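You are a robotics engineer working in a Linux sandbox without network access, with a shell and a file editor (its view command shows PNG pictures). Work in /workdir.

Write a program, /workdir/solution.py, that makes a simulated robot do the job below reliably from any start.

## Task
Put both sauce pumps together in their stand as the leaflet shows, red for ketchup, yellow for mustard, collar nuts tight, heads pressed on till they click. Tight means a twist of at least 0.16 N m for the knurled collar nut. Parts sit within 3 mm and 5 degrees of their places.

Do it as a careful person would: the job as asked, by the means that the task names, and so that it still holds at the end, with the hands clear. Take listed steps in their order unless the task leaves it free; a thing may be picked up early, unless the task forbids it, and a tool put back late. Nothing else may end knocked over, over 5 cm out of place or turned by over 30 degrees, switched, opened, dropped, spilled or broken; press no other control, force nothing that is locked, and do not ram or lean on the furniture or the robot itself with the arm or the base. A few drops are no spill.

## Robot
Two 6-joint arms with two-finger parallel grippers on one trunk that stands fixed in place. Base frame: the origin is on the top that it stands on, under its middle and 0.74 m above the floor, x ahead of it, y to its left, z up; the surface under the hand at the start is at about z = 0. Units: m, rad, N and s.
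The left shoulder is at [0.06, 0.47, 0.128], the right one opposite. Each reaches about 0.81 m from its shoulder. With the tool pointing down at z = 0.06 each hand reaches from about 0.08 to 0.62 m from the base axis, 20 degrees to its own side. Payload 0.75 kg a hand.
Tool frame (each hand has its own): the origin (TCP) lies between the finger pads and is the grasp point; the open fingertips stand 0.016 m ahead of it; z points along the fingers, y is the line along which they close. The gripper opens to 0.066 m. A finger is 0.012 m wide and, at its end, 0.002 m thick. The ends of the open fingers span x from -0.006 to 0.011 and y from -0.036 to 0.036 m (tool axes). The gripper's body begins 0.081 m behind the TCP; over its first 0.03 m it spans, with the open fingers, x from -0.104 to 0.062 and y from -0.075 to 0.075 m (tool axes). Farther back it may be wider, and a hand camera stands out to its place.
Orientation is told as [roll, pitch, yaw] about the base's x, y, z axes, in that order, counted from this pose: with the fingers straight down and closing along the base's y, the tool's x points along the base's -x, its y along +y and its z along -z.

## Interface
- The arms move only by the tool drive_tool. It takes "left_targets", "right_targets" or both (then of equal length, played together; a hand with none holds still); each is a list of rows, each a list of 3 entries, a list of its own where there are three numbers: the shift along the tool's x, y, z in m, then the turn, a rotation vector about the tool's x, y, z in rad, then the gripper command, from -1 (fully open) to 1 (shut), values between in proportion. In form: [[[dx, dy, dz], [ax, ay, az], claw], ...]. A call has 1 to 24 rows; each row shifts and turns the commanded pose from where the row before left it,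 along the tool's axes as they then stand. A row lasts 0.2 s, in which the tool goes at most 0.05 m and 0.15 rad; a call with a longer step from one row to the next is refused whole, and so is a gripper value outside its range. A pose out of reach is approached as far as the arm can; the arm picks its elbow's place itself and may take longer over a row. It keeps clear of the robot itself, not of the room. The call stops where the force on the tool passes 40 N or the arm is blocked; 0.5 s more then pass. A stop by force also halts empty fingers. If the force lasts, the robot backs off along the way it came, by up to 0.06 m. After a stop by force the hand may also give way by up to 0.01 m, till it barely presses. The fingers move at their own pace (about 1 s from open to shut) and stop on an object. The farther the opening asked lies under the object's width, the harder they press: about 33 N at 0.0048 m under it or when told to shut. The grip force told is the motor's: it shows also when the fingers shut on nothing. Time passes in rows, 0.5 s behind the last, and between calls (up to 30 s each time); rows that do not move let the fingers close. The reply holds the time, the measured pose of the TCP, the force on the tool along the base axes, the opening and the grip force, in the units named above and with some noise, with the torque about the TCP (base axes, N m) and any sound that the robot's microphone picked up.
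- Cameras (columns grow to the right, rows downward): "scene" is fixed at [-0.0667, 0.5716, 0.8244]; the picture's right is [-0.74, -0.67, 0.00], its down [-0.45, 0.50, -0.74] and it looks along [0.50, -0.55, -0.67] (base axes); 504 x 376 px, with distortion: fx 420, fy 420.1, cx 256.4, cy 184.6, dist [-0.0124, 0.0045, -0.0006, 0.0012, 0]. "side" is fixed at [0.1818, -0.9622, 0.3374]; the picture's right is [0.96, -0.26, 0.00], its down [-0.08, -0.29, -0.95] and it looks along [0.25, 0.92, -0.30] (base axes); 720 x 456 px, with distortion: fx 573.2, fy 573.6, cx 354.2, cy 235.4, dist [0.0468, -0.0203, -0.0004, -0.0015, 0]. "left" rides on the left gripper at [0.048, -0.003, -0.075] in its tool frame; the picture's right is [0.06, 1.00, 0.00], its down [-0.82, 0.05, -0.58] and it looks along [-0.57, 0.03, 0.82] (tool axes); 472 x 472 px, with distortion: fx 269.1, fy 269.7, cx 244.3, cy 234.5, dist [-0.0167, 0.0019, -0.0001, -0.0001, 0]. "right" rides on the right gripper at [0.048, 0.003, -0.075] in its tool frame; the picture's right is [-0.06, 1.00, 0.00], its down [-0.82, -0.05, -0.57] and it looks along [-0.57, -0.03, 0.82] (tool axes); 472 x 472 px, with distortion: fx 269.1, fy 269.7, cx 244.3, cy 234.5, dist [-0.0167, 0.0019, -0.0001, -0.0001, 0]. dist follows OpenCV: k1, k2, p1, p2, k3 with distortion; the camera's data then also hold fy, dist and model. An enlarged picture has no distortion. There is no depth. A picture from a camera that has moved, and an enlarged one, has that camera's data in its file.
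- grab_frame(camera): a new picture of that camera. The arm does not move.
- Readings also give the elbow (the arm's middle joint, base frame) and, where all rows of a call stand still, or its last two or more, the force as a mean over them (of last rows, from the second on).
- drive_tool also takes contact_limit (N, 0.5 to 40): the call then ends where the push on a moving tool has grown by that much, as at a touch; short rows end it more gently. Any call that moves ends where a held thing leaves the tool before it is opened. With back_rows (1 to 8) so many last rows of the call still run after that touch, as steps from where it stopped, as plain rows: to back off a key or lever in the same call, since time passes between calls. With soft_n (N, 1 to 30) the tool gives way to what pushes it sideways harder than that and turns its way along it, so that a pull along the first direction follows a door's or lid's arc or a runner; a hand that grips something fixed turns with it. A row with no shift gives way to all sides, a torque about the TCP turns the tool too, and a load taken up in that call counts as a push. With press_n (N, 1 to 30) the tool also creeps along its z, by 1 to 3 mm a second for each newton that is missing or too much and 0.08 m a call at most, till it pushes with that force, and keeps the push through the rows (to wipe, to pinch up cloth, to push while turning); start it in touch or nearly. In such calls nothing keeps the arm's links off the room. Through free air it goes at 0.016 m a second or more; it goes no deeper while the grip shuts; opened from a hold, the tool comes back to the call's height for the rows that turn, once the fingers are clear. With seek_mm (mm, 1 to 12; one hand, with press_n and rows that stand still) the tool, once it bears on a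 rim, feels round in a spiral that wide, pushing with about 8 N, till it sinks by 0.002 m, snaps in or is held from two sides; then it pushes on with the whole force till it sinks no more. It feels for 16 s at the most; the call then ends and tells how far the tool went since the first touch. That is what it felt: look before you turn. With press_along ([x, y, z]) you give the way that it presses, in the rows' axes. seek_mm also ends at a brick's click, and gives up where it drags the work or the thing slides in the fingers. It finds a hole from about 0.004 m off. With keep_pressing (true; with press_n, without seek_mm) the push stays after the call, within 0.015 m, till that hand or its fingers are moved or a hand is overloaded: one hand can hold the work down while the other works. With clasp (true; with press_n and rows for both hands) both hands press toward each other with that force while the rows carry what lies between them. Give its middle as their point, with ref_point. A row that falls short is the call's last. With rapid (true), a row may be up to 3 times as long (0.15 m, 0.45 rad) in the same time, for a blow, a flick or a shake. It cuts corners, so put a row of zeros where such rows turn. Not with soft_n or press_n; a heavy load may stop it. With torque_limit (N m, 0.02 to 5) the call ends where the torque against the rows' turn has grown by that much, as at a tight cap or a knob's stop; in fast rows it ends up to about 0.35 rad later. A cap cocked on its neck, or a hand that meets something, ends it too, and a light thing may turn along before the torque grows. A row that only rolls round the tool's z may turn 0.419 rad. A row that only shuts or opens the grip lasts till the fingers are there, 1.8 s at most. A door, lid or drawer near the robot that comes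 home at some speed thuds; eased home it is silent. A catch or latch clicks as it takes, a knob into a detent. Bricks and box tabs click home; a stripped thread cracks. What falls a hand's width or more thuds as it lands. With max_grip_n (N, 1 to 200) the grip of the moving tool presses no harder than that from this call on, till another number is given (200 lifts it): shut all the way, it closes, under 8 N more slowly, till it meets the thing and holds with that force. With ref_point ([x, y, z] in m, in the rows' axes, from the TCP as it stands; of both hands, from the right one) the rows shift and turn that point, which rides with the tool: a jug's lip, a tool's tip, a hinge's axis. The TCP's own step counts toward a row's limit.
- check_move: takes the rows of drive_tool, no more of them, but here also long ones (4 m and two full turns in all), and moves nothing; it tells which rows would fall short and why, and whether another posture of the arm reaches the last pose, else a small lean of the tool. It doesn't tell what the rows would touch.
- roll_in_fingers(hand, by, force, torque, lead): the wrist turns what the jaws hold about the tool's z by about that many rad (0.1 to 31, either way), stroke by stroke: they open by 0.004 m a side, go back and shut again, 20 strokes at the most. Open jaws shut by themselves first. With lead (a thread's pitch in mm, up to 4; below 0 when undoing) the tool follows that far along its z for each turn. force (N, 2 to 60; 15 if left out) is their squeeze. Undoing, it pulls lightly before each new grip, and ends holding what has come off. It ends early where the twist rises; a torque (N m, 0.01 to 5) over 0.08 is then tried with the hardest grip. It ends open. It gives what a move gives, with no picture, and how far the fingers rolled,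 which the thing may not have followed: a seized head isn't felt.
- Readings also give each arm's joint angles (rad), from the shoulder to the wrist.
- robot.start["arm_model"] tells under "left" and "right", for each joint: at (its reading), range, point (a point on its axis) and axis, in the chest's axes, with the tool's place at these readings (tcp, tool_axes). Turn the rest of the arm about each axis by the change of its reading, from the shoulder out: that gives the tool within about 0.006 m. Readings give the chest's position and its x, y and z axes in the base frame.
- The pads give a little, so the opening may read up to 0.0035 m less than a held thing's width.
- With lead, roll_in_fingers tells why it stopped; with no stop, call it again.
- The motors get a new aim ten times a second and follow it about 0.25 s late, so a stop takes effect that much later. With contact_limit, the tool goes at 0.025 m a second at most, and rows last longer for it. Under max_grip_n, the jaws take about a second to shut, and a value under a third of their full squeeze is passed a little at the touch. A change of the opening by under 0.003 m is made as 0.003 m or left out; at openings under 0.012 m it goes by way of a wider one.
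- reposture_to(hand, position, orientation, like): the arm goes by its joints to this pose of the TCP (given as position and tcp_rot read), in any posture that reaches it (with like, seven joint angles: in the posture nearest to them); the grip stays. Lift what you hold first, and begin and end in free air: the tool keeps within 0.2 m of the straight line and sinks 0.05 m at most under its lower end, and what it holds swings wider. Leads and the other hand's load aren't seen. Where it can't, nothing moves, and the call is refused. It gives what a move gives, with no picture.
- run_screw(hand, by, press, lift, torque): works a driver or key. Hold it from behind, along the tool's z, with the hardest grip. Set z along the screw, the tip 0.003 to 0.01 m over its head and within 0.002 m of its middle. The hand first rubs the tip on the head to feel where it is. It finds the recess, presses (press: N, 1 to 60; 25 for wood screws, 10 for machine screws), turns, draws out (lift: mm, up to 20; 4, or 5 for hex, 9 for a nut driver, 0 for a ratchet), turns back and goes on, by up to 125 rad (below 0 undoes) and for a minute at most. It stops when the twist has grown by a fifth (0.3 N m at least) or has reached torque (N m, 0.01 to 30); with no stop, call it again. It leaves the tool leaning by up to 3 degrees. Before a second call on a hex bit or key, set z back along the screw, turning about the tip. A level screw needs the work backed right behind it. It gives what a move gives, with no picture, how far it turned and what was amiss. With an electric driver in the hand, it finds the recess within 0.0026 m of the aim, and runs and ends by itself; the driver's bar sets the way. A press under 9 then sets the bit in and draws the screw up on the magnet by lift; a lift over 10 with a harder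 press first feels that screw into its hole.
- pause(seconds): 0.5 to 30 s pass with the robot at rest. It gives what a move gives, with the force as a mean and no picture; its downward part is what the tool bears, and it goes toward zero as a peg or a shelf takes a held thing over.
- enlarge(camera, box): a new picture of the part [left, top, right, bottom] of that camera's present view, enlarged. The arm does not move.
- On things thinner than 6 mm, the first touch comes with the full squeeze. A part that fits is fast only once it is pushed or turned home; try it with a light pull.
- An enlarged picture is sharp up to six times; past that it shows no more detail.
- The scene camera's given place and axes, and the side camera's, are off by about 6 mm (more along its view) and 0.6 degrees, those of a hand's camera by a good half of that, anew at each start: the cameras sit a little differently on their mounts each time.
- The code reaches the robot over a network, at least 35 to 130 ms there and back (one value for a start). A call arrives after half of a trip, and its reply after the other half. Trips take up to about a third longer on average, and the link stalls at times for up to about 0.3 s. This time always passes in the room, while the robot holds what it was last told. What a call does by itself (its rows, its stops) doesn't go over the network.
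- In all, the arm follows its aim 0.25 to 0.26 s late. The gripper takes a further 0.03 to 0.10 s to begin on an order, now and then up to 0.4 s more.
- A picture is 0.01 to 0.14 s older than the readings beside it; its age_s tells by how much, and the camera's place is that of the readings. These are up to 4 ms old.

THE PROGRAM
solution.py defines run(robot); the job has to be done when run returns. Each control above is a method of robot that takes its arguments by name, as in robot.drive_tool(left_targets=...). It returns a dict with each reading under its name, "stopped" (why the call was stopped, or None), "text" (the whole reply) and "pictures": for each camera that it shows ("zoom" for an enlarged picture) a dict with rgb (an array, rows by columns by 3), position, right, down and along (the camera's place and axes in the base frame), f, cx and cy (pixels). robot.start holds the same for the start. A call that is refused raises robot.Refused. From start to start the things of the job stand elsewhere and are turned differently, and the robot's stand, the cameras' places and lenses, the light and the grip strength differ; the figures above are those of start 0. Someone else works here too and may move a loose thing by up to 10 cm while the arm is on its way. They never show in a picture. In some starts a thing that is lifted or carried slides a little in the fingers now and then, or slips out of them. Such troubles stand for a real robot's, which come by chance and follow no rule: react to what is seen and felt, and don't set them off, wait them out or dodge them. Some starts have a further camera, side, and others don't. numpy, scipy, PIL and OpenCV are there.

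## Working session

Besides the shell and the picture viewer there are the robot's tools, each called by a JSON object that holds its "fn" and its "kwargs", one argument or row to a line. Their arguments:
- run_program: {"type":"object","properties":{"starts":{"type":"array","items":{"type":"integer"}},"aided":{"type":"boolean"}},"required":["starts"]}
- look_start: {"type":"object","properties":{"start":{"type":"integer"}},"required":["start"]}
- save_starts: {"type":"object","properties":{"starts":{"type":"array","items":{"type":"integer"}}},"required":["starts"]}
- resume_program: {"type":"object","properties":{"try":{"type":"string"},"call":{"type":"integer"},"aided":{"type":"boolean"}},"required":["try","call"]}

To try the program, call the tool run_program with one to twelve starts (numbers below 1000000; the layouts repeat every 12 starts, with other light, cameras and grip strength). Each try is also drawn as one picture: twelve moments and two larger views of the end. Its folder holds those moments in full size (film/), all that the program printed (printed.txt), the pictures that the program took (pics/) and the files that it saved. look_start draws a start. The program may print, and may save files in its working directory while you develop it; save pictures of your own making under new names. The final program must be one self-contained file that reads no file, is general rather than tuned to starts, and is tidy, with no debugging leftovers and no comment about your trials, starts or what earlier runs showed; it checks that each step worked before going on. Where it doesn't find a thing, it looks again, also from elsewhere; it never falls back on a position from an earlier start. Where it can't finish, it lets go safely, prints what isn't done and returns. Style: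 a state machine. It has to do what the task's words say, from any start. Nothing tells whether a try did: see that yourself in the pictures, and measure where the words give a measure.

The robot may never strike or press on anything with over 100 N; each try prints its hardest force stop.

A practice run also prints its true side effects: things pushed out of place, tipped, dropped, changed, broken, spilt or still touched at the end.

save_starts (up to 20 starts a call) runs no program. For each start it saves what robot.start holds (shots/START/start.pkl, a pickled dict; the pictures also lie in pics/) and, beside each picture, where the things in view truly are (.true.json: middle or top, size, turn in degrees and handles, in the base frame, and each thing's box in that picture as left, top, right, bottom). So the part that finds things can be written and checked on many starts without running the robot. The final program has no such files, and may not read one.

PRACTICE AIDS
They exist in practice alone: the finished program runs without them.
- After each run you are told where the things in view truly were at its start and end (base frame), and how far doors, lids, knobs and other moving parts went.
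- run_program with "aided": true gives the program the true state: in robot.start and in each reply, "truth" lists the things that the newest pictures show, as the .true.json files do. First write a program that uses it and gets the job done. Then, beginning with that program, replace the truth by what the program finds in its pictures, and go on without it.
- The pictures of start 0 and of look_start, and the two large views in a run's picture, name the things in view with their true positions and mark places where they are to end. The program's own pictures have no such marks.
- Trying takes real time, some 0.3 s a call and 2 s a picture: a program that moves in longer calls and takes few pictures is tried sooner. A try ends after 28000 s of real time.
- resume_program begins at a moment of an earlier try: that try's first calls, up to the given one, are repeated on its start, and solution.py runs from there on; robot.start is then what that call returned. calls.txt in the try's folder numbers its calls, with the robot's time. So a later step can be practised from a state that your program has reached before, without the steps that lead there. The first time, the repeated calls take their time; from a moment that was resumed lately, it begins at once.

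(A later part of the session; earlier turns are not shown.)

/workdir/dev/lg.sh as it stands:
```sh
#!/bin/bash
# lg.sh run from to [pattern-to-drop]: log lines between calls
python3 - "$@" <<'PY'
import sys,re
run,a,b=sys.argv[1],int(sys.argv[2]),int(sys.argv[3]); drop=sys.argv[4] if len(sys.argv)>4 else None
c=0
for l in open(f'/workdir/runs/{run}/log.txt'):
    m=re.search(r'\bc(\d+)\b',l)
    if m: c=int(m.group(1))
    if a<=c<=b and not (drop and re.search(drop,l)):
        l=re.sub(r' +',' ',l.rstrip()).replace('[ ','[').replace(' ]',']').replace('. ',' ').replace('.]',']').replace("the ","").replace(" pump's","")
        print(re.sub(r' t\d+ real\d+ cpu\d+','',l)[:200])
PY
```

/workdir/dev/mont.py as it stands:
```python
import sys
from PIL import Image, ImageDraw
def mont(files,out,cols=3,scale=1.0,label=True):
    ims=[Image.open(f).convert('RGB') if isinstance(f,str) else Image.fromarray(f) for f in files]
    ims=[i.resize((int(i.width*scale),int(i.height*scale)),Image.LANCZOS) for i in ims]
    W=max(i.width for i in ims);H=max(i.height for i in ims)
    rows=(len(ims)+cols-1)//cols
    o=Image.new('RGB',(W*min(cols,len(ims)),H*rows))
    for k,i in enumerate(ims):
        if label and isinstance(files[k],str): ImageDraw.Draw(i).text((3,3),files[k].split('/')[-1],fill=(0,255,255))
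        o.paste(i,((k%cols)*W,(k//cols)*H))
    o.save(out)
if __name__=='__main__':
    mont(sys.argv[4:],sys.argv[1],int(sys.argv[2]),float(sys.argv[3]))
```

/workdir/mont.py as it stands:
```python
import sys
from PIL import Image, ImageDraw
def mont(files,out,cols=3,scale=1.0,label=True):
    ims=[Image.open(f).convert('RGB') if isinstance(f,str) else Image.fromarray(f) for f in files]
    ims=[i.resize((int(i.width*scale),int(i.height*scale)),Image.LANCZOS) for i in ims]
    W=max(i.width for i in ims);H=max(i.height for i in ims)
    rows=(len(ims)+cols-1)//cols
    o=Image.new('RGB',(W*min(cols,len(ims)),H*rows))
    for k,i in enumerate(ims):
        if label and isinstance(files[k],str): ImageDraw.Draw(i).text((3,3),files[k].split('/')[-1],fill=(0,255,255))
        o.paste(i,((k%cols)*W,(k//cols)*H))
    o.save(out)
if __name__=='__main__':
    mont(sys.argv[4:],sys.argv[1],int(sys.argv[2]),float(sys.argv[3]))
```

```bash
cd /workdir && dev/lg.sh 021_start6 626 668 'stand|jar|lid|LOOK' | cut -c1-125 | head -62; python3 mont.py v/a.png 3 0.75 runs/021_start6/ov/0{631,632,633,638,639,640}.jpg 2>&1 | tail -1; ls runs/021_start6/ov | grep -E "^06[2-6]" | tr '\n' ' '
```

```text
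 fit c626 ri x1.9 rbarrel n96 q0.70 b2 s0.4 [-0 0.3 -0.5 0 -0 -0]
 fit c627 si x5.4 rbarrel n101 q0.85 b1 s0.6 [-0 -0 -3.4 -0 -0 0]
 fit c628 sc x6.0 rbarrel n99 q0.85 b1 s0.7 [-0.1 0.3 -7 0 0 -0]
 fit c626 ri x1.9 rpiston n125 q0.77 b4 s0.6 [-0 0.1 -0.5 0.3 -0 -0]
 fit c627 si x5.4 rpiston n99 q0.77 b2 s1.0 [-0.2 0.4 -0.5 -0 -0 0.2]
 fit c628 sc x6.0 rpiston n88 q0.77 b1 s0.9 [-0 0.2 -0.9 0.1 0.1 -0.1]
STATE line_up c628 red piston h3 inhand [0.9 0.5 -0.7 -0.5 0.5 0.2] lean 0.1 miss [-0.1 -0.1 -1.4] tilt 21
STATE lower c628 red piston
 c629 r drive1 [0.4 0.1 -2.5] miss [-0 -0.3 -0.7] F [0.4 -0.1 3.5] w 10.9
 c630 r drive1 [-0.1 0.4 -1.9] miss [0.1 0.6 0.1] F [-0.2 0 3.1] w 10.9
 c631 r drive1 [-0.2 -1.2 -2.7] miss [0.5 1.4 0.9] F [0.3 0 6.9] w 10.9
 c632 r drive1 [0 0 0] miss [0 0 0] F [-1.4 -1.4 3.7] w 10.9
 fit c633 ri x1.8 rbarrel n96 q0.74 b4 s0.5 [-0.2 0.2 -0.5 -0.1 0 0.1]
 fit c634 si x5.6 rbarrel n93 q0.82 b2 s0.7 [-0.2 -0.1 -4 -0.1 -0 0.1]
 fit c635 sc x6.0 rbarrel n95 q0.85 b1 s0.7 [-0 0.3 -7.1 0 -0 0]
 fit c633 ri x1.8 rpiston n106 q0.85 b7 s1.0 [-0.2 -0.4 -1.4 1 -0.1 -0.1]
 fit c634 si x5.6 rpiston n78 q0.88 b2 s1.1 [-0.4 0.6 -3.2 -0 -0 0.1]
 fit c635 sc x6.0 rpiston n67 q0.94 b1 s0.8 [0 0.3 -3.3 0 0 -0]
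STATE line_up c635 red piston h-6 inhand [1.8 0.4 -1 -0.4 1.5 0.2] lean 0.6 miss [-0.1 0.1 0.7] tilt 21
STATE lower c635 red piston
 c636 r drive1 [-0.1 -0.9 -9.5] miss [1.3 2.1 4] F [2.1 2.8 6.6] w 10.9
 c637 r drive1 [0 0 0] miss [0.2 0.3 0] F [-0.1 -0.1 3.6] w 10.9
 fit c638 ri x1.8 rbarrel n97 q0.75 b4 s0.3 [-0.1 0.1 -0.1 0.1 0 0]
 fit c639 si x5.9 rbarrel n83 q0.83 b2 s0.5 [-0 -0.1 -3.4 -0.1 -0 0.1]
 fit c640 sc x6.0 rbarrel n92 q0.83 b1 s0.7 [-0 0.4 -7.6 0.1 -0 -0]
 fit c638 ri x1.8 rpiston n98 q0.87 b8 s2.1 [-0.2 -1.3 -2.8 2.6 -0.1 -0.2]
 fit c639 si x5.9 rpiston n73 q0.85 b3 s1.1 [-0.1 0.3 -5.3 -0 -0 0.2]
 fit c640 sc x6.0 rpiston n61 q0.90 b1 s1.0 [-0 0.4 -2.6 0 -0 -0]
STATE back_off c640 red piston h-6 inhand [4.3 0.3 -2.2 -0.3 3.9 0.2] lean 2.1 miss [0.1 0.1 -4.8] tilt 22
 c641 r drive1 [-1.1 -2.5 3.1] miss [-0.2 1.3 -2.6] F [3.7 6.2 0.5] w 10.9
 c642 r drive1 [0.2 -1.3 2.6] miss [-0.8 0.5 -0.4] F [4.4 6.6 0.7] w 10.9
 c643 r drive1 [1 -0.4 0.4] miss [-0.2 -0.5 -1.1] F [-0.5 0 -3.7] w 10.9
STATE lower c643 red piston
 c644 r drive1 [-0 0.4 -8.6] miss [1.7 2.1 5.6] F [-1.1 -0.2 5.8] w 10.9
 c645 r drive1 [0 0 0] miss [0.1 0.3 0.1] F [0 0.6 3] w 10.9
 fit c646 ri x1.7 rbarrel n96 q0.79 b4 s0.6 [-0 0.4 -0.2 0.1 -0 -0]
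 fit c647 si x5.3 rbarrel n85 q0.83 b2 s0.7 [-0.2 -0.1 -2.7 -0.1 -0 0.1]
 fit c648 sc x6.0 rbarrel n93 q0.86 b1 s0.7 [-0 0.3 -7 0 -0 0]
 fit c646 ri x1.7 rpiston n98 q0.85 b7 s2.4 [-0.1 -1.2 -3.4 2.6 -0.1 -0]
 fit c647 si x5.3 rpiston n77 q0.84 b2 s1.2 [-0.3 0.7 -2.5 0.1 -0 -0]
 fit c648 sc x6.0 rpiston n60 q0.91 b1 s0.8 [-0 0.4 -3.6 0 0 -0]
STATE back_off c648 red piston h-6 inhand [7.1 0.4 -3.6 -0.4 6.6 0.2] lean 1.7 miss [0.3 0.1 -6.1] tilt 25
 c649 r drive1 [-1.4 -1.8 3] miss [-0.3 -0.4 -0.7] F [4.5 5.7 0.2] w 10.9
 c650 r drive1 [0.5 0.5 0.6] miss [0.2 0.3 1.8] F [-1.5 -1.4 -3.9] w 10.9
 c651 r drive1 [-0.3 -0.5 -1.8] miss [0.2 0.5 -1.1] F [4 4 0.2] w 10.9
STATE lower c651 red piston
 c652 r drive1 [-0.2 -0.5 -8.3] miss [1.4 1.5 5.6] F [0.1 1.5 7.5] w 10.9
 c653 r drive1 [0 -0 0] miss [-0.1 0.2 -0.1] F [-1.8 -1.5 3.1] w 10.9
 fit c654 ri x1.7 rbarrel n97 q0.81 b4 s0.6 [-0.2 0.1 -0.6 -0.1 0 0.1]
 fit c655 si x5.4 rbarrel n88 q0.83 b2 s0.4 [-0 -0.1 -2.6 -0.1 -0 0.1]
 fit c656 sc x6.0 rbarrel n95 q0.86 b1 s0.6 [-0.1 0.3 -7.3 0 -0 0]
 fit c654 ri x1.7 rpiston n96 q0.87 b7 s2.3 [-0 -1 -3.3 2.6 -0.1 0]
 fit c655 si x5.4 rpiston n78 q0.85 b3 s2.6 [-0.3 0.6 -12.4 -0 -0 0]
 fit c656 sc x6.0 rpiston n58 q0.91 b1 s1.0 [0 0.4 -4.2 0.1 0 -0]
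STATE back_off c656 red piston h-6 inhand [9.6 0.5 -5.1 -0.4 9.1 0.3] lean 1.6 miss [0.5 -0.1 -6.8] tilt 27
STATE let_go c656 red piston h-6 inhand [9.6 0.5 -5.1 -0.4 9.1 0.3] lean 1.6 miss [0.5 -0.1 -6.8] tilt 27
 c658 r drive4 [0.1 0 50.2] miss [1.2 -0.2 2.2] F [1.1 0.5 -3.1] w 22.8
STATE verify c658 red piston
 fit c659 ri x4.9 rbarrel n65 q0.72 b4 s1.4 [-0.4 0.4 -0.2 0.1 -0 -0.1]
 fit c660 si x6.0 rbarrel n112 q0.75 b1 s0.8 [-0 -0.1 -4.4 -0.1 -0 0.1]
 fit c661 sc x6.0 rbarrel n112 q0.84 b1 s0.6 [-0.1 0.2 -6.7 -0 -0 0]
 fit c659 ri x4.9 rpiston n52 q0.47 b21 s0.7 [-0.1 0.4 -0.5 -0.7 0.2 0.4]
FileNotFoundError: [Errno 2] No such file or directory: 'runs/021_start6/ov/0631.jpg'
0621.jpg 0622.jpg 0623.jpg 0626.jpg 0627.jpg 0628.jpg 0633.jpg 0634.jpg 0635.jpg 0638.jpg 0639.jpg 0640.jpg 0646.jpg 0647.jpg 0648.jpg 0654.jpg 0655.jpg 0656.jpg 0659.jpg 0660.jpg 0661.jpg 
```

```bash
cd /workdir && python3 mont.py v/a.png 3 0.7 runs/021_start6/ov/0{626,627,628,638,639,640,659,660,661}.jpg 2>&1 | tail -1
```

```text
(no output)
```

View /workdir/v/a.png

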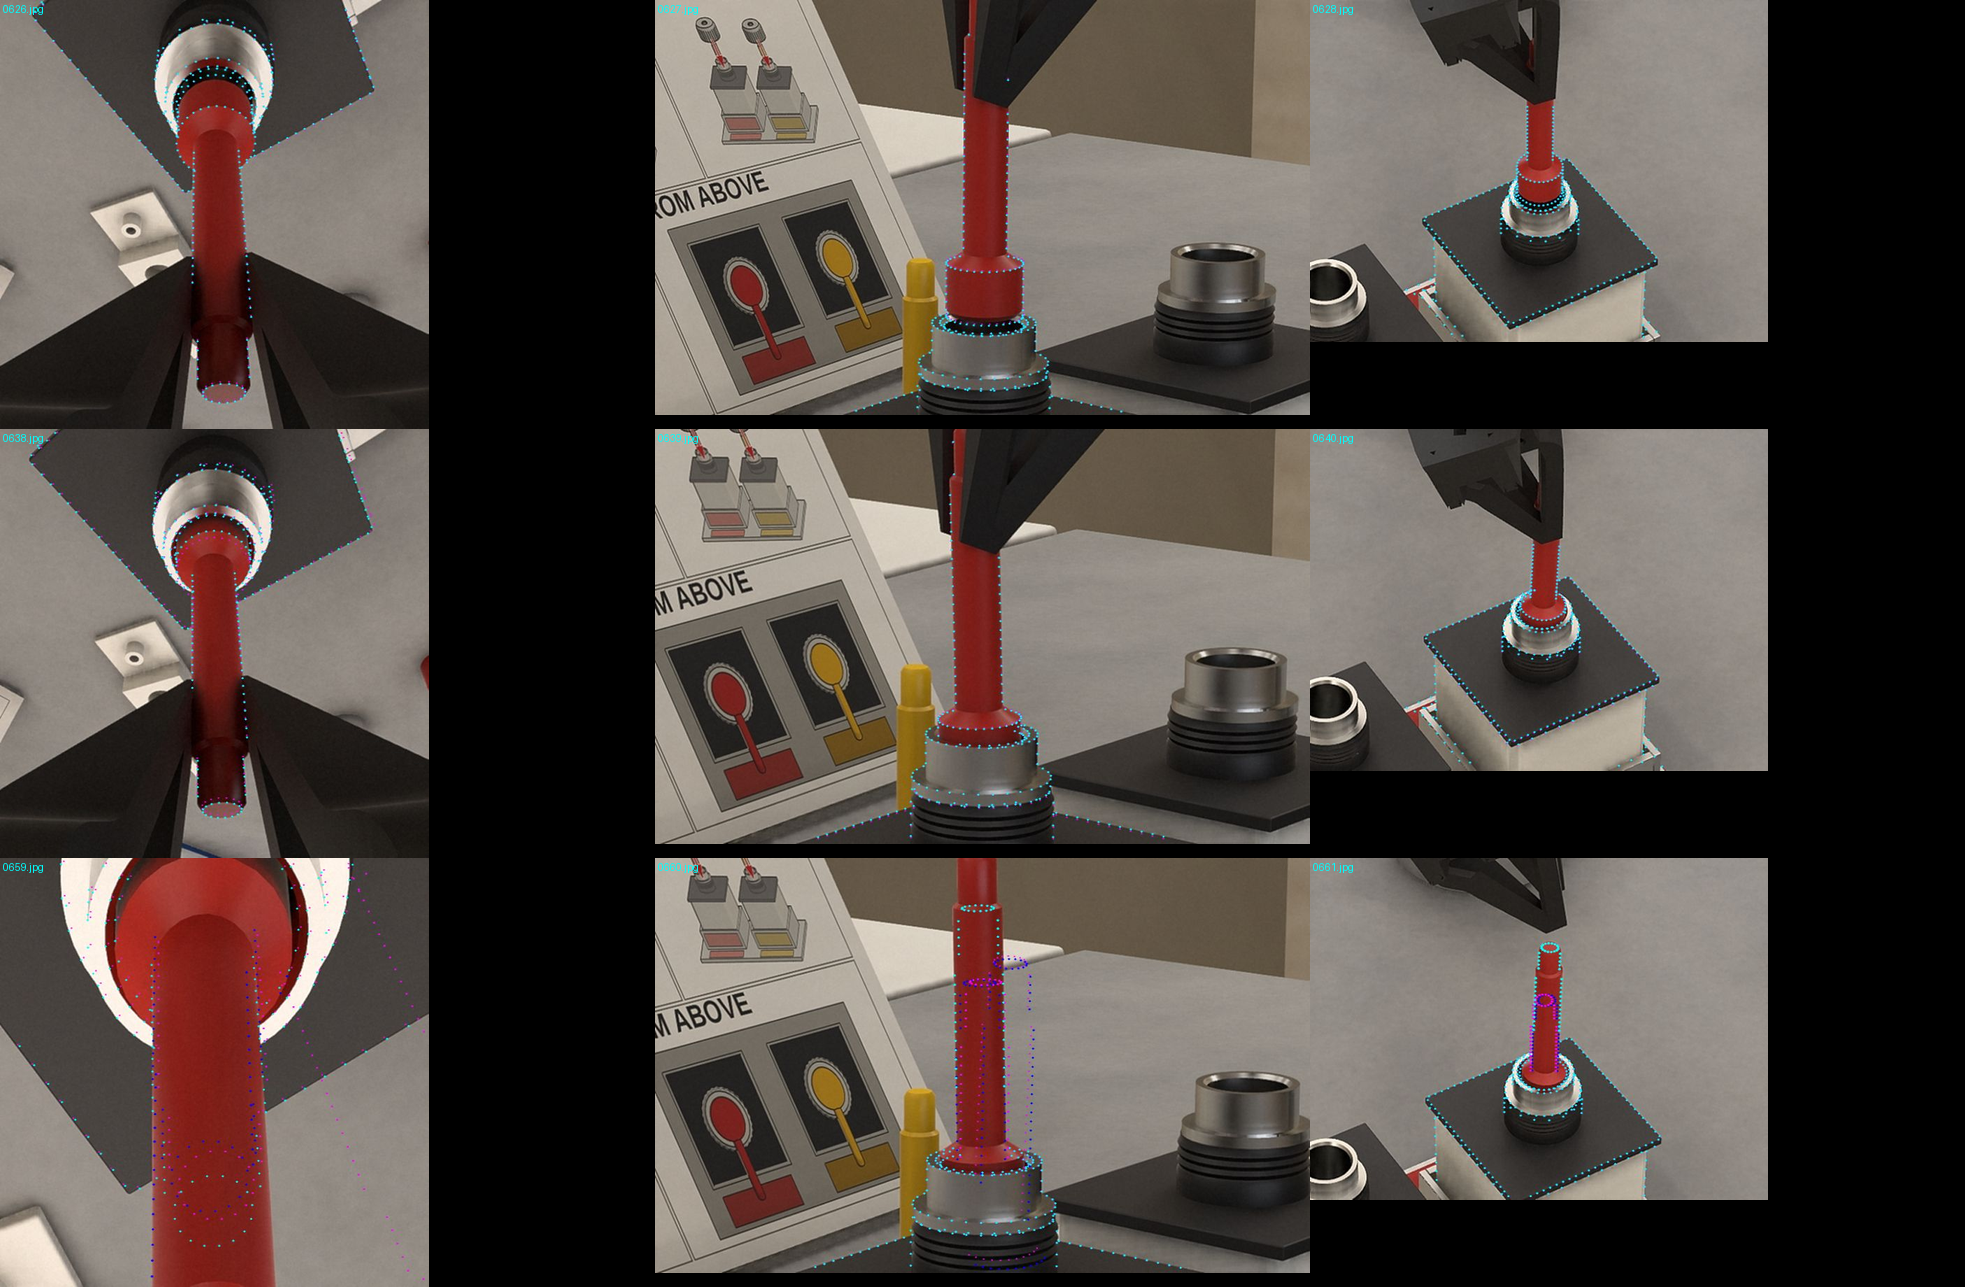

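```bash
cd /workdir && wc -l src/*.py
```

```text
   35 src/00_head.py
   97 src/10_geometry.py
   73 src/20_kinematics.py
  281 src/30_shapes.py
  135 src/40_atlas.py
  178 src/50_vision.py
  186 src/60_arm.py
  112 src/70_eyes.py
  173 src/75_finder.py
  263 src/80_planner.py
  103 src/85_cell.py
  413 src/90_job.py
 2049 total
```

```bash
cd /workdir && cat src/90_job.py
```

```text
# ---------------------------------------------------------------- the job

COLOURS = ("red", "yellow")
ORDER = ("jar", "lid", "barrel", "ball", "spring", "piston", "nut", "head")
FASTENING = {"nut": ["tighten"], "head": ["press on"]}
RACKED = {"barrel": (-66, 5), "spring": (-16, 5), "piston": (30, 5), "ball": (74, 22)}
TWIST, PITCH, NUT_TIGHT, HEAD_HOME = 0.25, 2.6 * MM, 19 * MM, 76 * MM


class Job:
    """The state machine.  Each state does one thing, checks it and returns the next state.

    survey -> choose -> reach -> grasp -> carry -> line_up -> lower -> let_go -> verify -> choose ...
              choose -> tighten | press -> choose,  choose -> finish
    any Trouble -> recover -> (search ->) carry | choose,  or after too many -> give_up -> finish
    """

    TRIES, SNAGS = 9, 4

    def __init__(self, robot):
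        self.robot, self.cell = robot, Cell(robot)
        self.parts = {(kind, colour): Thing(self.cell.atlas, kind, colour)
                      for kind in ("rack", *ORDER) for colour in COLOURS}
        for (kind, (x, z)), colour in itertools.product(RACKED.items(), COLOURS):
            self.parts[kind, colour].rest_in(self.parts["rack", colour], flat(x * MM, 0, z * MM), loose(0.5 * MM, 1 * DEG))
        self.steps = [(deed, kind, colour) for kind in ORDER for colour in COLOURS
                      for deed in ["set in"] + FASTENING.get(kind, [])]
        self.arm, self.part, self.grip, self.way, self.lost = self.cell.arms[0], None, None, None, None
        self.troubles = self.halt = self.snags = 0

    def run(self, state):
        while state:
            try:
                state = state()
            except (Trouble, self.robot.Refused) as trouble:
                print("trouble:", trouble)
                self.troubles += 1
                self.lost = trouble.thing if isinstance(trouble, Lost) else self.lost
                state = self.recover if self.troubles <= self.TRIES else self.give_up

    # Finding the things.

    def survey(self):
        cell = self.cell
        wanted = [cell.stand, cell.leaflet] + [self.parts[kind, colour] for kind in ("rack", "head", "lid", "jar", "nut")
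                                               for colour in COLOURS]
        shots = cell.look_round()
        for radius, count in ((0, 0), (0.19, 6), (0.36, 9), (0.1, 3), (0.28, 7)):
            middle = cell.stand.pose[:3, 3] if cell.stand in cell.things else X * 0.3
            shots = shots[-30:] + cell.look_over(middle + circle(count) * radius, 0.41)
            missing = [thing for thing in wanted if thing not in cell.things and not cell.finder.find(thing, shots)]
            if not missing:
                break
        if set(missing) - {cell.leaflet}:
            print("not found:", ", ".join(map(str, missing)))
            return self.give_up
        for kind in ("jar", "lid", "nut"):
            twins = sorted((self.parts[kind, colour] for colour in COLOURS), key=lambda part: part.seen_from(cell.stand)[0][0, 3])
            for part, colour in zip(twins, COLOURS):
                self.parts[kind, colour], part.colour = part, colour
        cell.map_table()
        cell.eyes.register()
        for arm in cell.arms:
            cell.park(arm)
        return self.choose

    def see(self, *things, witnessed=False):
        """Corrects the map from close pictures of the things and what they rest in."""
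        eyes = self.cell.eyes
        cameras = [self.arm.camera] + (eyes.witnesses(self.arm, things) if witnessed else [])
        return eyes.look(cameras, dict.fromkeys(member for thing in things for member in thing.lineage()), things)

    def see_part(self, witnessed=False):
        """Makes sure that the part is where the map has it; other cameras help where the hand's own can't."""
        part = self.part
        found = self.see(part, witnessed=witnessed)[part]
        if not found and not witnessed:
            found = self.see(part, witnessed=True)[part]
        if found == 0:
            raise Lost(part)

    def glance(self, point):
        """Makes sure that what stands near this point has not been moved."""
        near = [thing for thing in self.cell.things if thing.parent is None and
                np.linalg.norm((apply(thing.pose, thing.shape.cloud) - point)[:, :2], axis=1).min() < 0.15]
        for thing, quality in self.cell.eyes.look([self.arm.camera], near).items():
            if quality == 0 and self.troubles < 3 and self.see(thing, witnessed=True)[thing] == 0:
                raise Lost(thing)

    def search(self):
        """Looks for what is lost from several sides, first where it was, then farther off."""
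        finder, shots = self.cell.finder, []
        centre = self.lost.pose[:3, 3] * (1, 1, 0)
        chain = dict.fromkeys([self.lost.lineage()[0], self.lost])
        for radius, count in ((0, 1), (0.12, 4), (0.28, 6)):
            shots += self.cell.look_over(centre + circle(count) * radius, 0.33)
            if all(finder.recheck(thing, shots) or finder.find(thing, shots, (centre, 0.16 + radius)) for thing in chain):
                self.lost = None
                return self.carry if self.arm.held else self.choose
        raise Lost(self.lost)

    # Taking a part.

    def choose(self):
        """Takes up the leaflet's next step."""
        if not self.cell.table:
            return self.survey
        if not self.steps:
            return self.finish
        deed, kind, colour = self.steps[0]
        self.part = self.parts[kind, colour]
        if deed != "set in":
            return self.tighten if deed == "tighten" else self.press
        way = [Halt(self.mate(guide), self.bay() @ flat(z=mouth * MM), height * MM)
               for guide, mouth, heights in SEATS[kind].gates for height in heights]
        self.arm, self.grip, self.way = self.planner().plan(way)
        return self.reach

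    def mate(self, kind):
        return self.parts.get((kind, self.part.colour), self.cell.stand)

    def bay(self):
        return flat(BAY_X[self.part.colour] * MM, BAY_Y * MM) if self.part.kind == "jar" else np.eye(4)

    def planner(self):
        return Planner(self.cell, self.part, self.troubles // 2)

    def done(self):
        self.steps.pop(0)
        self.troubles = 0
        return self.choose

    def over_part(self, height=0.0):
        return shifted(self.part.pose @ self.grip, Z * height)

    def come_over(self, opening, height):
        """Brings the open hand to this height over its grip; it looks first from above all loose things."""
        self.arm.open_to(opening)
        high = max(CRUISE + FINGER_TIP - self.over_part()[2, 3], height)
        lookout = self.cell.first_free(self.arm, map(self.over_part, steps(high, height, 0.02)))
        self.cell.travel(self.arm, self.over_part(height) if lookout is None else lookout)
        self.glance(self.part.pose[:3, 3])
        self.see_part()
        if Space(self.cell.cloud(self.part), opening).cost(self.arm, self.over_part(), height) == math.inf:
            raise Trouble(f"no room to take {self.part} this way")
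        if norm(between(self.arm.pose, self.over_part(height))[:3]) > 0.015:
            self.cell.travel(self.arm, self.over_part(height))
            self.see_part()

    def reach(self):
        """Brings the open fingers round the part."""
        arm, kind = self.arm, self.part.kind
        self.come_over(wide(kind), hover(kind))
        arm.move(self.over_part((HANDLING[kind].top - HANDLING[kind].tips + 3) * MM), 1.5 * MM, 2, PAD)
        self.see_part()
        for _ in range(3):
            arm.move(self.over_part(), 1.2 * MM, 4, PAD)
            self.see_part()
            if norm(apply(arm.pose, PAD) - apply(self.over_part(), PAD)) < 3 * MM:
                return self.grasp
        raise Trouble(f"the fingers don't get round {self.part}")

    def grasp(self):
        arm, part = self.arm, self.part
        arm.shut(HANDLING[part.kind].squeeze)
        local = inv(arm.pose) @ part.pose
        centred = nudge(local, between(local, inv(self.grip)) * (0, 1, 0, 1, 0, 1))
        for thing in part.lineage()[:-1]:
            thing.shake()
        part.settle(arm, centred, spread(1 * MM, 0.5 * MM, 1 * MM, 2 * DEG, 2 * DEG, 2 * DEG))
        arm.held, arm.heard, part.firm = part, "", False
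        self.feel()
        self.cell.rise(arm, 35 * MM)
        self.watch()
        return self.carry

    def gripped(self):
        return -4.5 * MM < self.arm.opening - HANDLING[self.part.kind].width * MM < 3 * MM

    def feel(self):
        if not self.gripped():
            raise Trouble(f"the fingers don't hold {self.part}")

    def watch(self, guide=None, give=0.5 * MM):
        """Sees how the part lies in the fingers, where it may have slid by about give, and where its guide is."""
        part, things = self.part, [guide, self.part] if guide else [self.part]
        self.feel()
        part.loosen(pinched(give, 1 * DEG + give / 0.03) + loose(0.1 * MM, 0.3 * DEG))
        found = self.see(*things, witnessed=guide is not None)
        if not all(found[thing] for thing in things):
            part.loosen(pinched(6 * MM, 15 * DEG))
            found = self.see(*things, witnessed=True)
        if guide and found[guide] == 0:
            raise Lost(guide)
        if found[part] == 0:
            raise Trouble(f"{part} doesn't show in the fingers")

    # Setting it in.

    def over(self, halt, higher=0.0):
        return halt.at(higher) @ inv(self.part.local)

    def miss(self, halt):
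        return between(halt.at(), self.part.pose)

    def carry(self):
        """Takes the part to its first halt; it looks from a little higher first."""
        arm, part, planner = self.arm, self.part, self.planner()
        if planner.bring(arm, part.local, self.way)[0] == math.inf:
            self.way = planner.put_down(arm)
        part.local = planner.bring(arm, part.local, self.way)[1]
        top, self.halt, self.snags = self.way[0], 0, 0
        aloft = self.cell.first_free(arm, (self.over(top, higher) for higher in (0.025, 0.015)))
        self.cell.travel(arm, self.over(top, 0.008) if aloft is None else aloft)
        self.feel()
        self.glance(top.at()[:3, 3])
        self.watch(top.guide)
        arm.move(self.over(top), 1.5 * MM, 2, part.local[:3, 3])
        self.watch(top.guide)
        return self.line_up

    def line_up(self):
        """Holds the part upright at its halt, the most finely right over a mouth; after many misses a little beside."""
        arm, part, halt = self.arm, self.part, self.way[self.halt]
        fine, misses = 0 < halt.height < 5 * MM, self.snags + self.SNAGS * self.troubles
        beside = rot(Z * 2.4 * misses) @ X * 0.8 * MM * (fine and misses > 2 and misses % 4 > 0)
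        for turn in range(7):
            miss = self.miss(halt) - np.r_[beside, 0, 0, 0]
            near = ((0.6 if fine else 1.4) + 0.15 * turn) * MM
            upright = part.kind == "ball" or norm(miss[3:5]) < (1 + 0.25 * turn) * DEG
            square = HANDLING[part.kind].turns > 4 or abs(miss[5]) < (0.7 + 0.15 * turn) * DEG
            if norm(miss[:2]) < near and abs(miss[2]) < 2 * near + 1 * MM and upright and square or halt.height < 0 and turn == 2:
                return self.let_go if halt is self.way[-1] else self.lower
            arm.move(shifted(self.over(halt), beside), (0.5 if fine else 1) * MM, 4, part.local[:3, 3])
            self.watch(halt.guide)
        raise Trouble(f"{part} doesn't come over its place")

    def lower(self):
        """Takes the part down to its next halt, by short strides where it may catch, and at last till it bears."""
        arm, part, halt = self.arm, self.part, self.way[self.halt + 1]
        final, touches = halt is self.way[-1], halt.height <= 0
        drop = max(self.miss(halt)[2], 0)
        count = 1 + int(drop / (0.0035 if touches and drop < 0.025 else 0.01))
        bears = final and part.kind not in ("ball", "spring")
        arm.lower(self.over(halt), [drop / count] * count + [2 * MM] * 4 * bears, part.local[:3, 3])
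        self.shake(halt.guide if touches else None)
        self.watch(halt.guide, (1.5 if touches else 0.5) * MM)
        if not touches or self.miss(halt)[2] < (SEATS[part.kind].short if final else 3.2) * MM:
            self.halt, self.snags = self.halt + 1, self.snags * (not touches)
            return self.let_go if final and touches else self.line_up
        return self.back_off

    def back_off(self):
        """Lifts the part off what it has caught on.  One that is well in and still sticks is left to sink by itself."""
        arm, last = self.arm, self.way[self.halt]
        self.snags += 1
        if last.height < 0 and self.snags % 3 == 0:
            return self.let_go
        if self.snags > self.SNAGS and last.height > 0:
            raise Trouble(f"{self.part} catches on its way in")
        if last.height < 0:
            arm.move(self.over(last, self.miss(last)[2] + 3 * MM), 0.6 * MM, 3, self.part.local[:3, 3])
            return self.lower
        arm.move(shifted(arm.pose, Z * max(2 * MM - self.miss(last)[2], 3 * MM)), 2 * MM, 1)
        self.shake(last.guide)
        self.watch(last.guide, 1 * MM)
        return self.line_up

    @staticmethod
    def shake(thing):
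        for member in thing.lineage() if thing else []:
            member.shake()

    def seat(self, height, doubt):
        """Notes that the part now sits so high in its base."""
        part, seat = self.part, SEATS[self.part.kind]
        base = self.mate(seat.base)
        home = self.bay() @ flat(z=height)
        if part.kind == "head":
            home = inv(base.pose) @ Halt(base, home, 0.0).at()
        turn = 5 * DEG if part.kind == "head" else 1.2 * DEG
        part.rest_in(base, home, spread(seat.play * MM, seat.play * MM, doubt, seat.sway * DEG, seat.sway * DEG, turn))

    def let_go(self):
        arm, part = self.arm, self.part
        arm.open_to(min(wide(part.kind), arm.opening + 12 * MM))
        arm.held = None
        if self.way[-1].guide:
            self.seat(SEATS[part.kind].height * MM, (1.0 if part.kind in ("piston", "nut", "head") else 0.3) * MM)
        else:
            part.settle(None, flat(*part.pose[:2, 3], yaw=heading(part.pose[:3, 0])), on_table(3 * MM, 2 * DEG))
        self.cell.rise(arm, hover(part.kind))
        return self.verify

    def verify(self):
        """Sees whether the part sits as it should; ball and spring are out of sight when they do."""
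        part = self.part
        self.see_part(witnessed=True)
        if self.way[-1].guide is None:
            return self.choose
        off = between(part.home, part.local)
        if abs(off[2]) > (SEATS[part.kind].short + 1) * MM or norm(off[:2]) > 4 * MM or norm(off[3:5]) > 6 * DEG:
            raise Trouble(f"{part} doesn't sit right")
        if part.kind == "head" and self.spout_off() > 3 * DEG:
            raise Trouble(f"{part} points aside")
        part.firm = True
        return self.done()

    def spout_off(self):
        return abs(heading(self.part.seen_from(self.cell.stand)[0][:3, 0]))

    # Fastening.

    def tighten(self):
        """Screws the nut down turn by turn till it takes the twist, and sees that it has sunk."""
        nut, pad = self.part, PAD * (0.25, 0, 1)
        self.arm, self.grip = self.planner().from_above(Z * 13 * MM, pad, [0])
        arm, tight = self.arm, False
        self.come_over(Arm.OPEN, 0.03)
        for _ in range(8):
            for within in (2 * MM, 0.8 * MM):
                arm.move(Halt(nut, np.eye(4), 0.0).at() @ self.grip, within, 4, pad)
                self.see_part()
            rolled, tight = arm.roll(2 * math.pi, TWIST)
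            self.shake(nut.parent)
            self.seat(max(nut.local[2, 3] - rolled * PITCH / (2 * math.pi), NUT_TIGHT), 2.5 * MM)
            self.see_part(witnessed=True)
            if tight:
                break
        sunk = nut.local[2, 3] < NUT_TIGHT + 4 * MM
        if tight and not sunk:
            arm.roll(-2 * math.pi, 2 * TWIST)
        if not (tight and sunk):
            raise Trouble(f"{nut} is not tight on its neck")
        self.seat(NUT_TIGHT, 0.5 * MM)
        self.cell.rise(arm, 0.08)
        return self.done()

    def clicked(self):
        return any(sound in arm.heard for arm in self.cell.arms for sound in ("snap", "click"))

    def press(self):
        """Presses on the head with the shut fingertips, harder and harder, till it clicks."""
        head = self.part
        self.arm, self.grip = self.planner().from_above(Z * 24 * MM, POINT, np.array([0, 10, 20]) * DEG)
        arm = self.arm
        self.come_over(0.04, 0.02)
        arm.shut(20)
        arm.move(self.over_part(4 * MM), 1 * MM, 3, POINT)
        arm.lower(self.over_part(), [3 * MM] * 5, POINT, 2.5 * MM)
        for _ in range(20):
            if self.clicked() or arm.push(4) > 34:
                break
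        arm.drive([arm.joints], learn=0.0)
        self.cell.rise(arm, 0.03)
        arm.open_to(Arm.OPEN)
        self.shake(head.parent)
        self.seat(HEAD_HOME if self.clicked() else head.home[2, 3], 2 * MM)
        self.see_part(witnessed=True)
        if not self.clicked():
            raise Trouble(f"{head} has not clicked")
        if self.spout_off() > 5 * DEG:
            print(f"not right: {head} points {self.spout_off() / DEG:.0f} degrees aside")
        for arm in self.cell.arms:
            arm.heard = ""
        return self.done()

    # Troubles, and the end.

    def recover(self):
        """Lifts the hand clear, with the part if it still has it, and starts the step again."""
        arm, part = self.arm, self.part
        arm.call(arm.still(1))
        if arm.held and not (self.gripped() and (part.kind != "jar" or arm.opening > 0.7 * MM or self.see(part)[part])):
            arm.held, self.lost = None, part
            part.settle(None, flat(*part.pose[:2, 3], yaw=heading(part.pose[:3, 0])), on_table(5 * MM, 10 * DEG))
            self.cell.finder.forget(part)
        if part and not arm.held:
            arm.open_to(max(arm.opening, wide(part.kind)))
        self.cell.rise(arm, 0.03)
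        if self.lost and not arm.held:
            arm.open_to(Arm.OPEN)
        return self.search if self.lost else self.carry if arm.held else self.choose

    def give_up(self):
        """Sets down what the hand holds."""
        arm = self.arm
        if arm.held:
            with contextlib.suppress(Trouble, self.robot.Refused):
                self.cell.rise(arm, 0.01)
                planner = self.planner()
                way = planner.put_down(arm)
                arm.held.local = planner.bring(arm, arm.held.local, way)[1]
                self.cell.travel(arm, self.over(way[0], 0.02))
            with contextlib.suppress(Trouble, self.robot.Refused):
                arm.lower(arm.pose, [5 * MM] * 50)
        with contextlib.suppress(Trouble, self.robot.Refused):
            arm.open_to(min(arm.opening + 15 * MM, Arm.OPEN))
            arm.held = None
            self.cell.rise(arm, 0.06)
        return self.finish

    def finish(self):
        if self.cell.out:
            with contextlib.suppress(Trouble, self.robot.Refused):
                self.cell.park(self.cell.out)
        left = [f"{deed} {colour} {kind}" for deed, kind, colour in self.steps]
        print("not done: " + ", ".join(left) if left else "both pumps are put together")


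def run(robot):
    job = Job(robot)
    job.run(job.survey)
```

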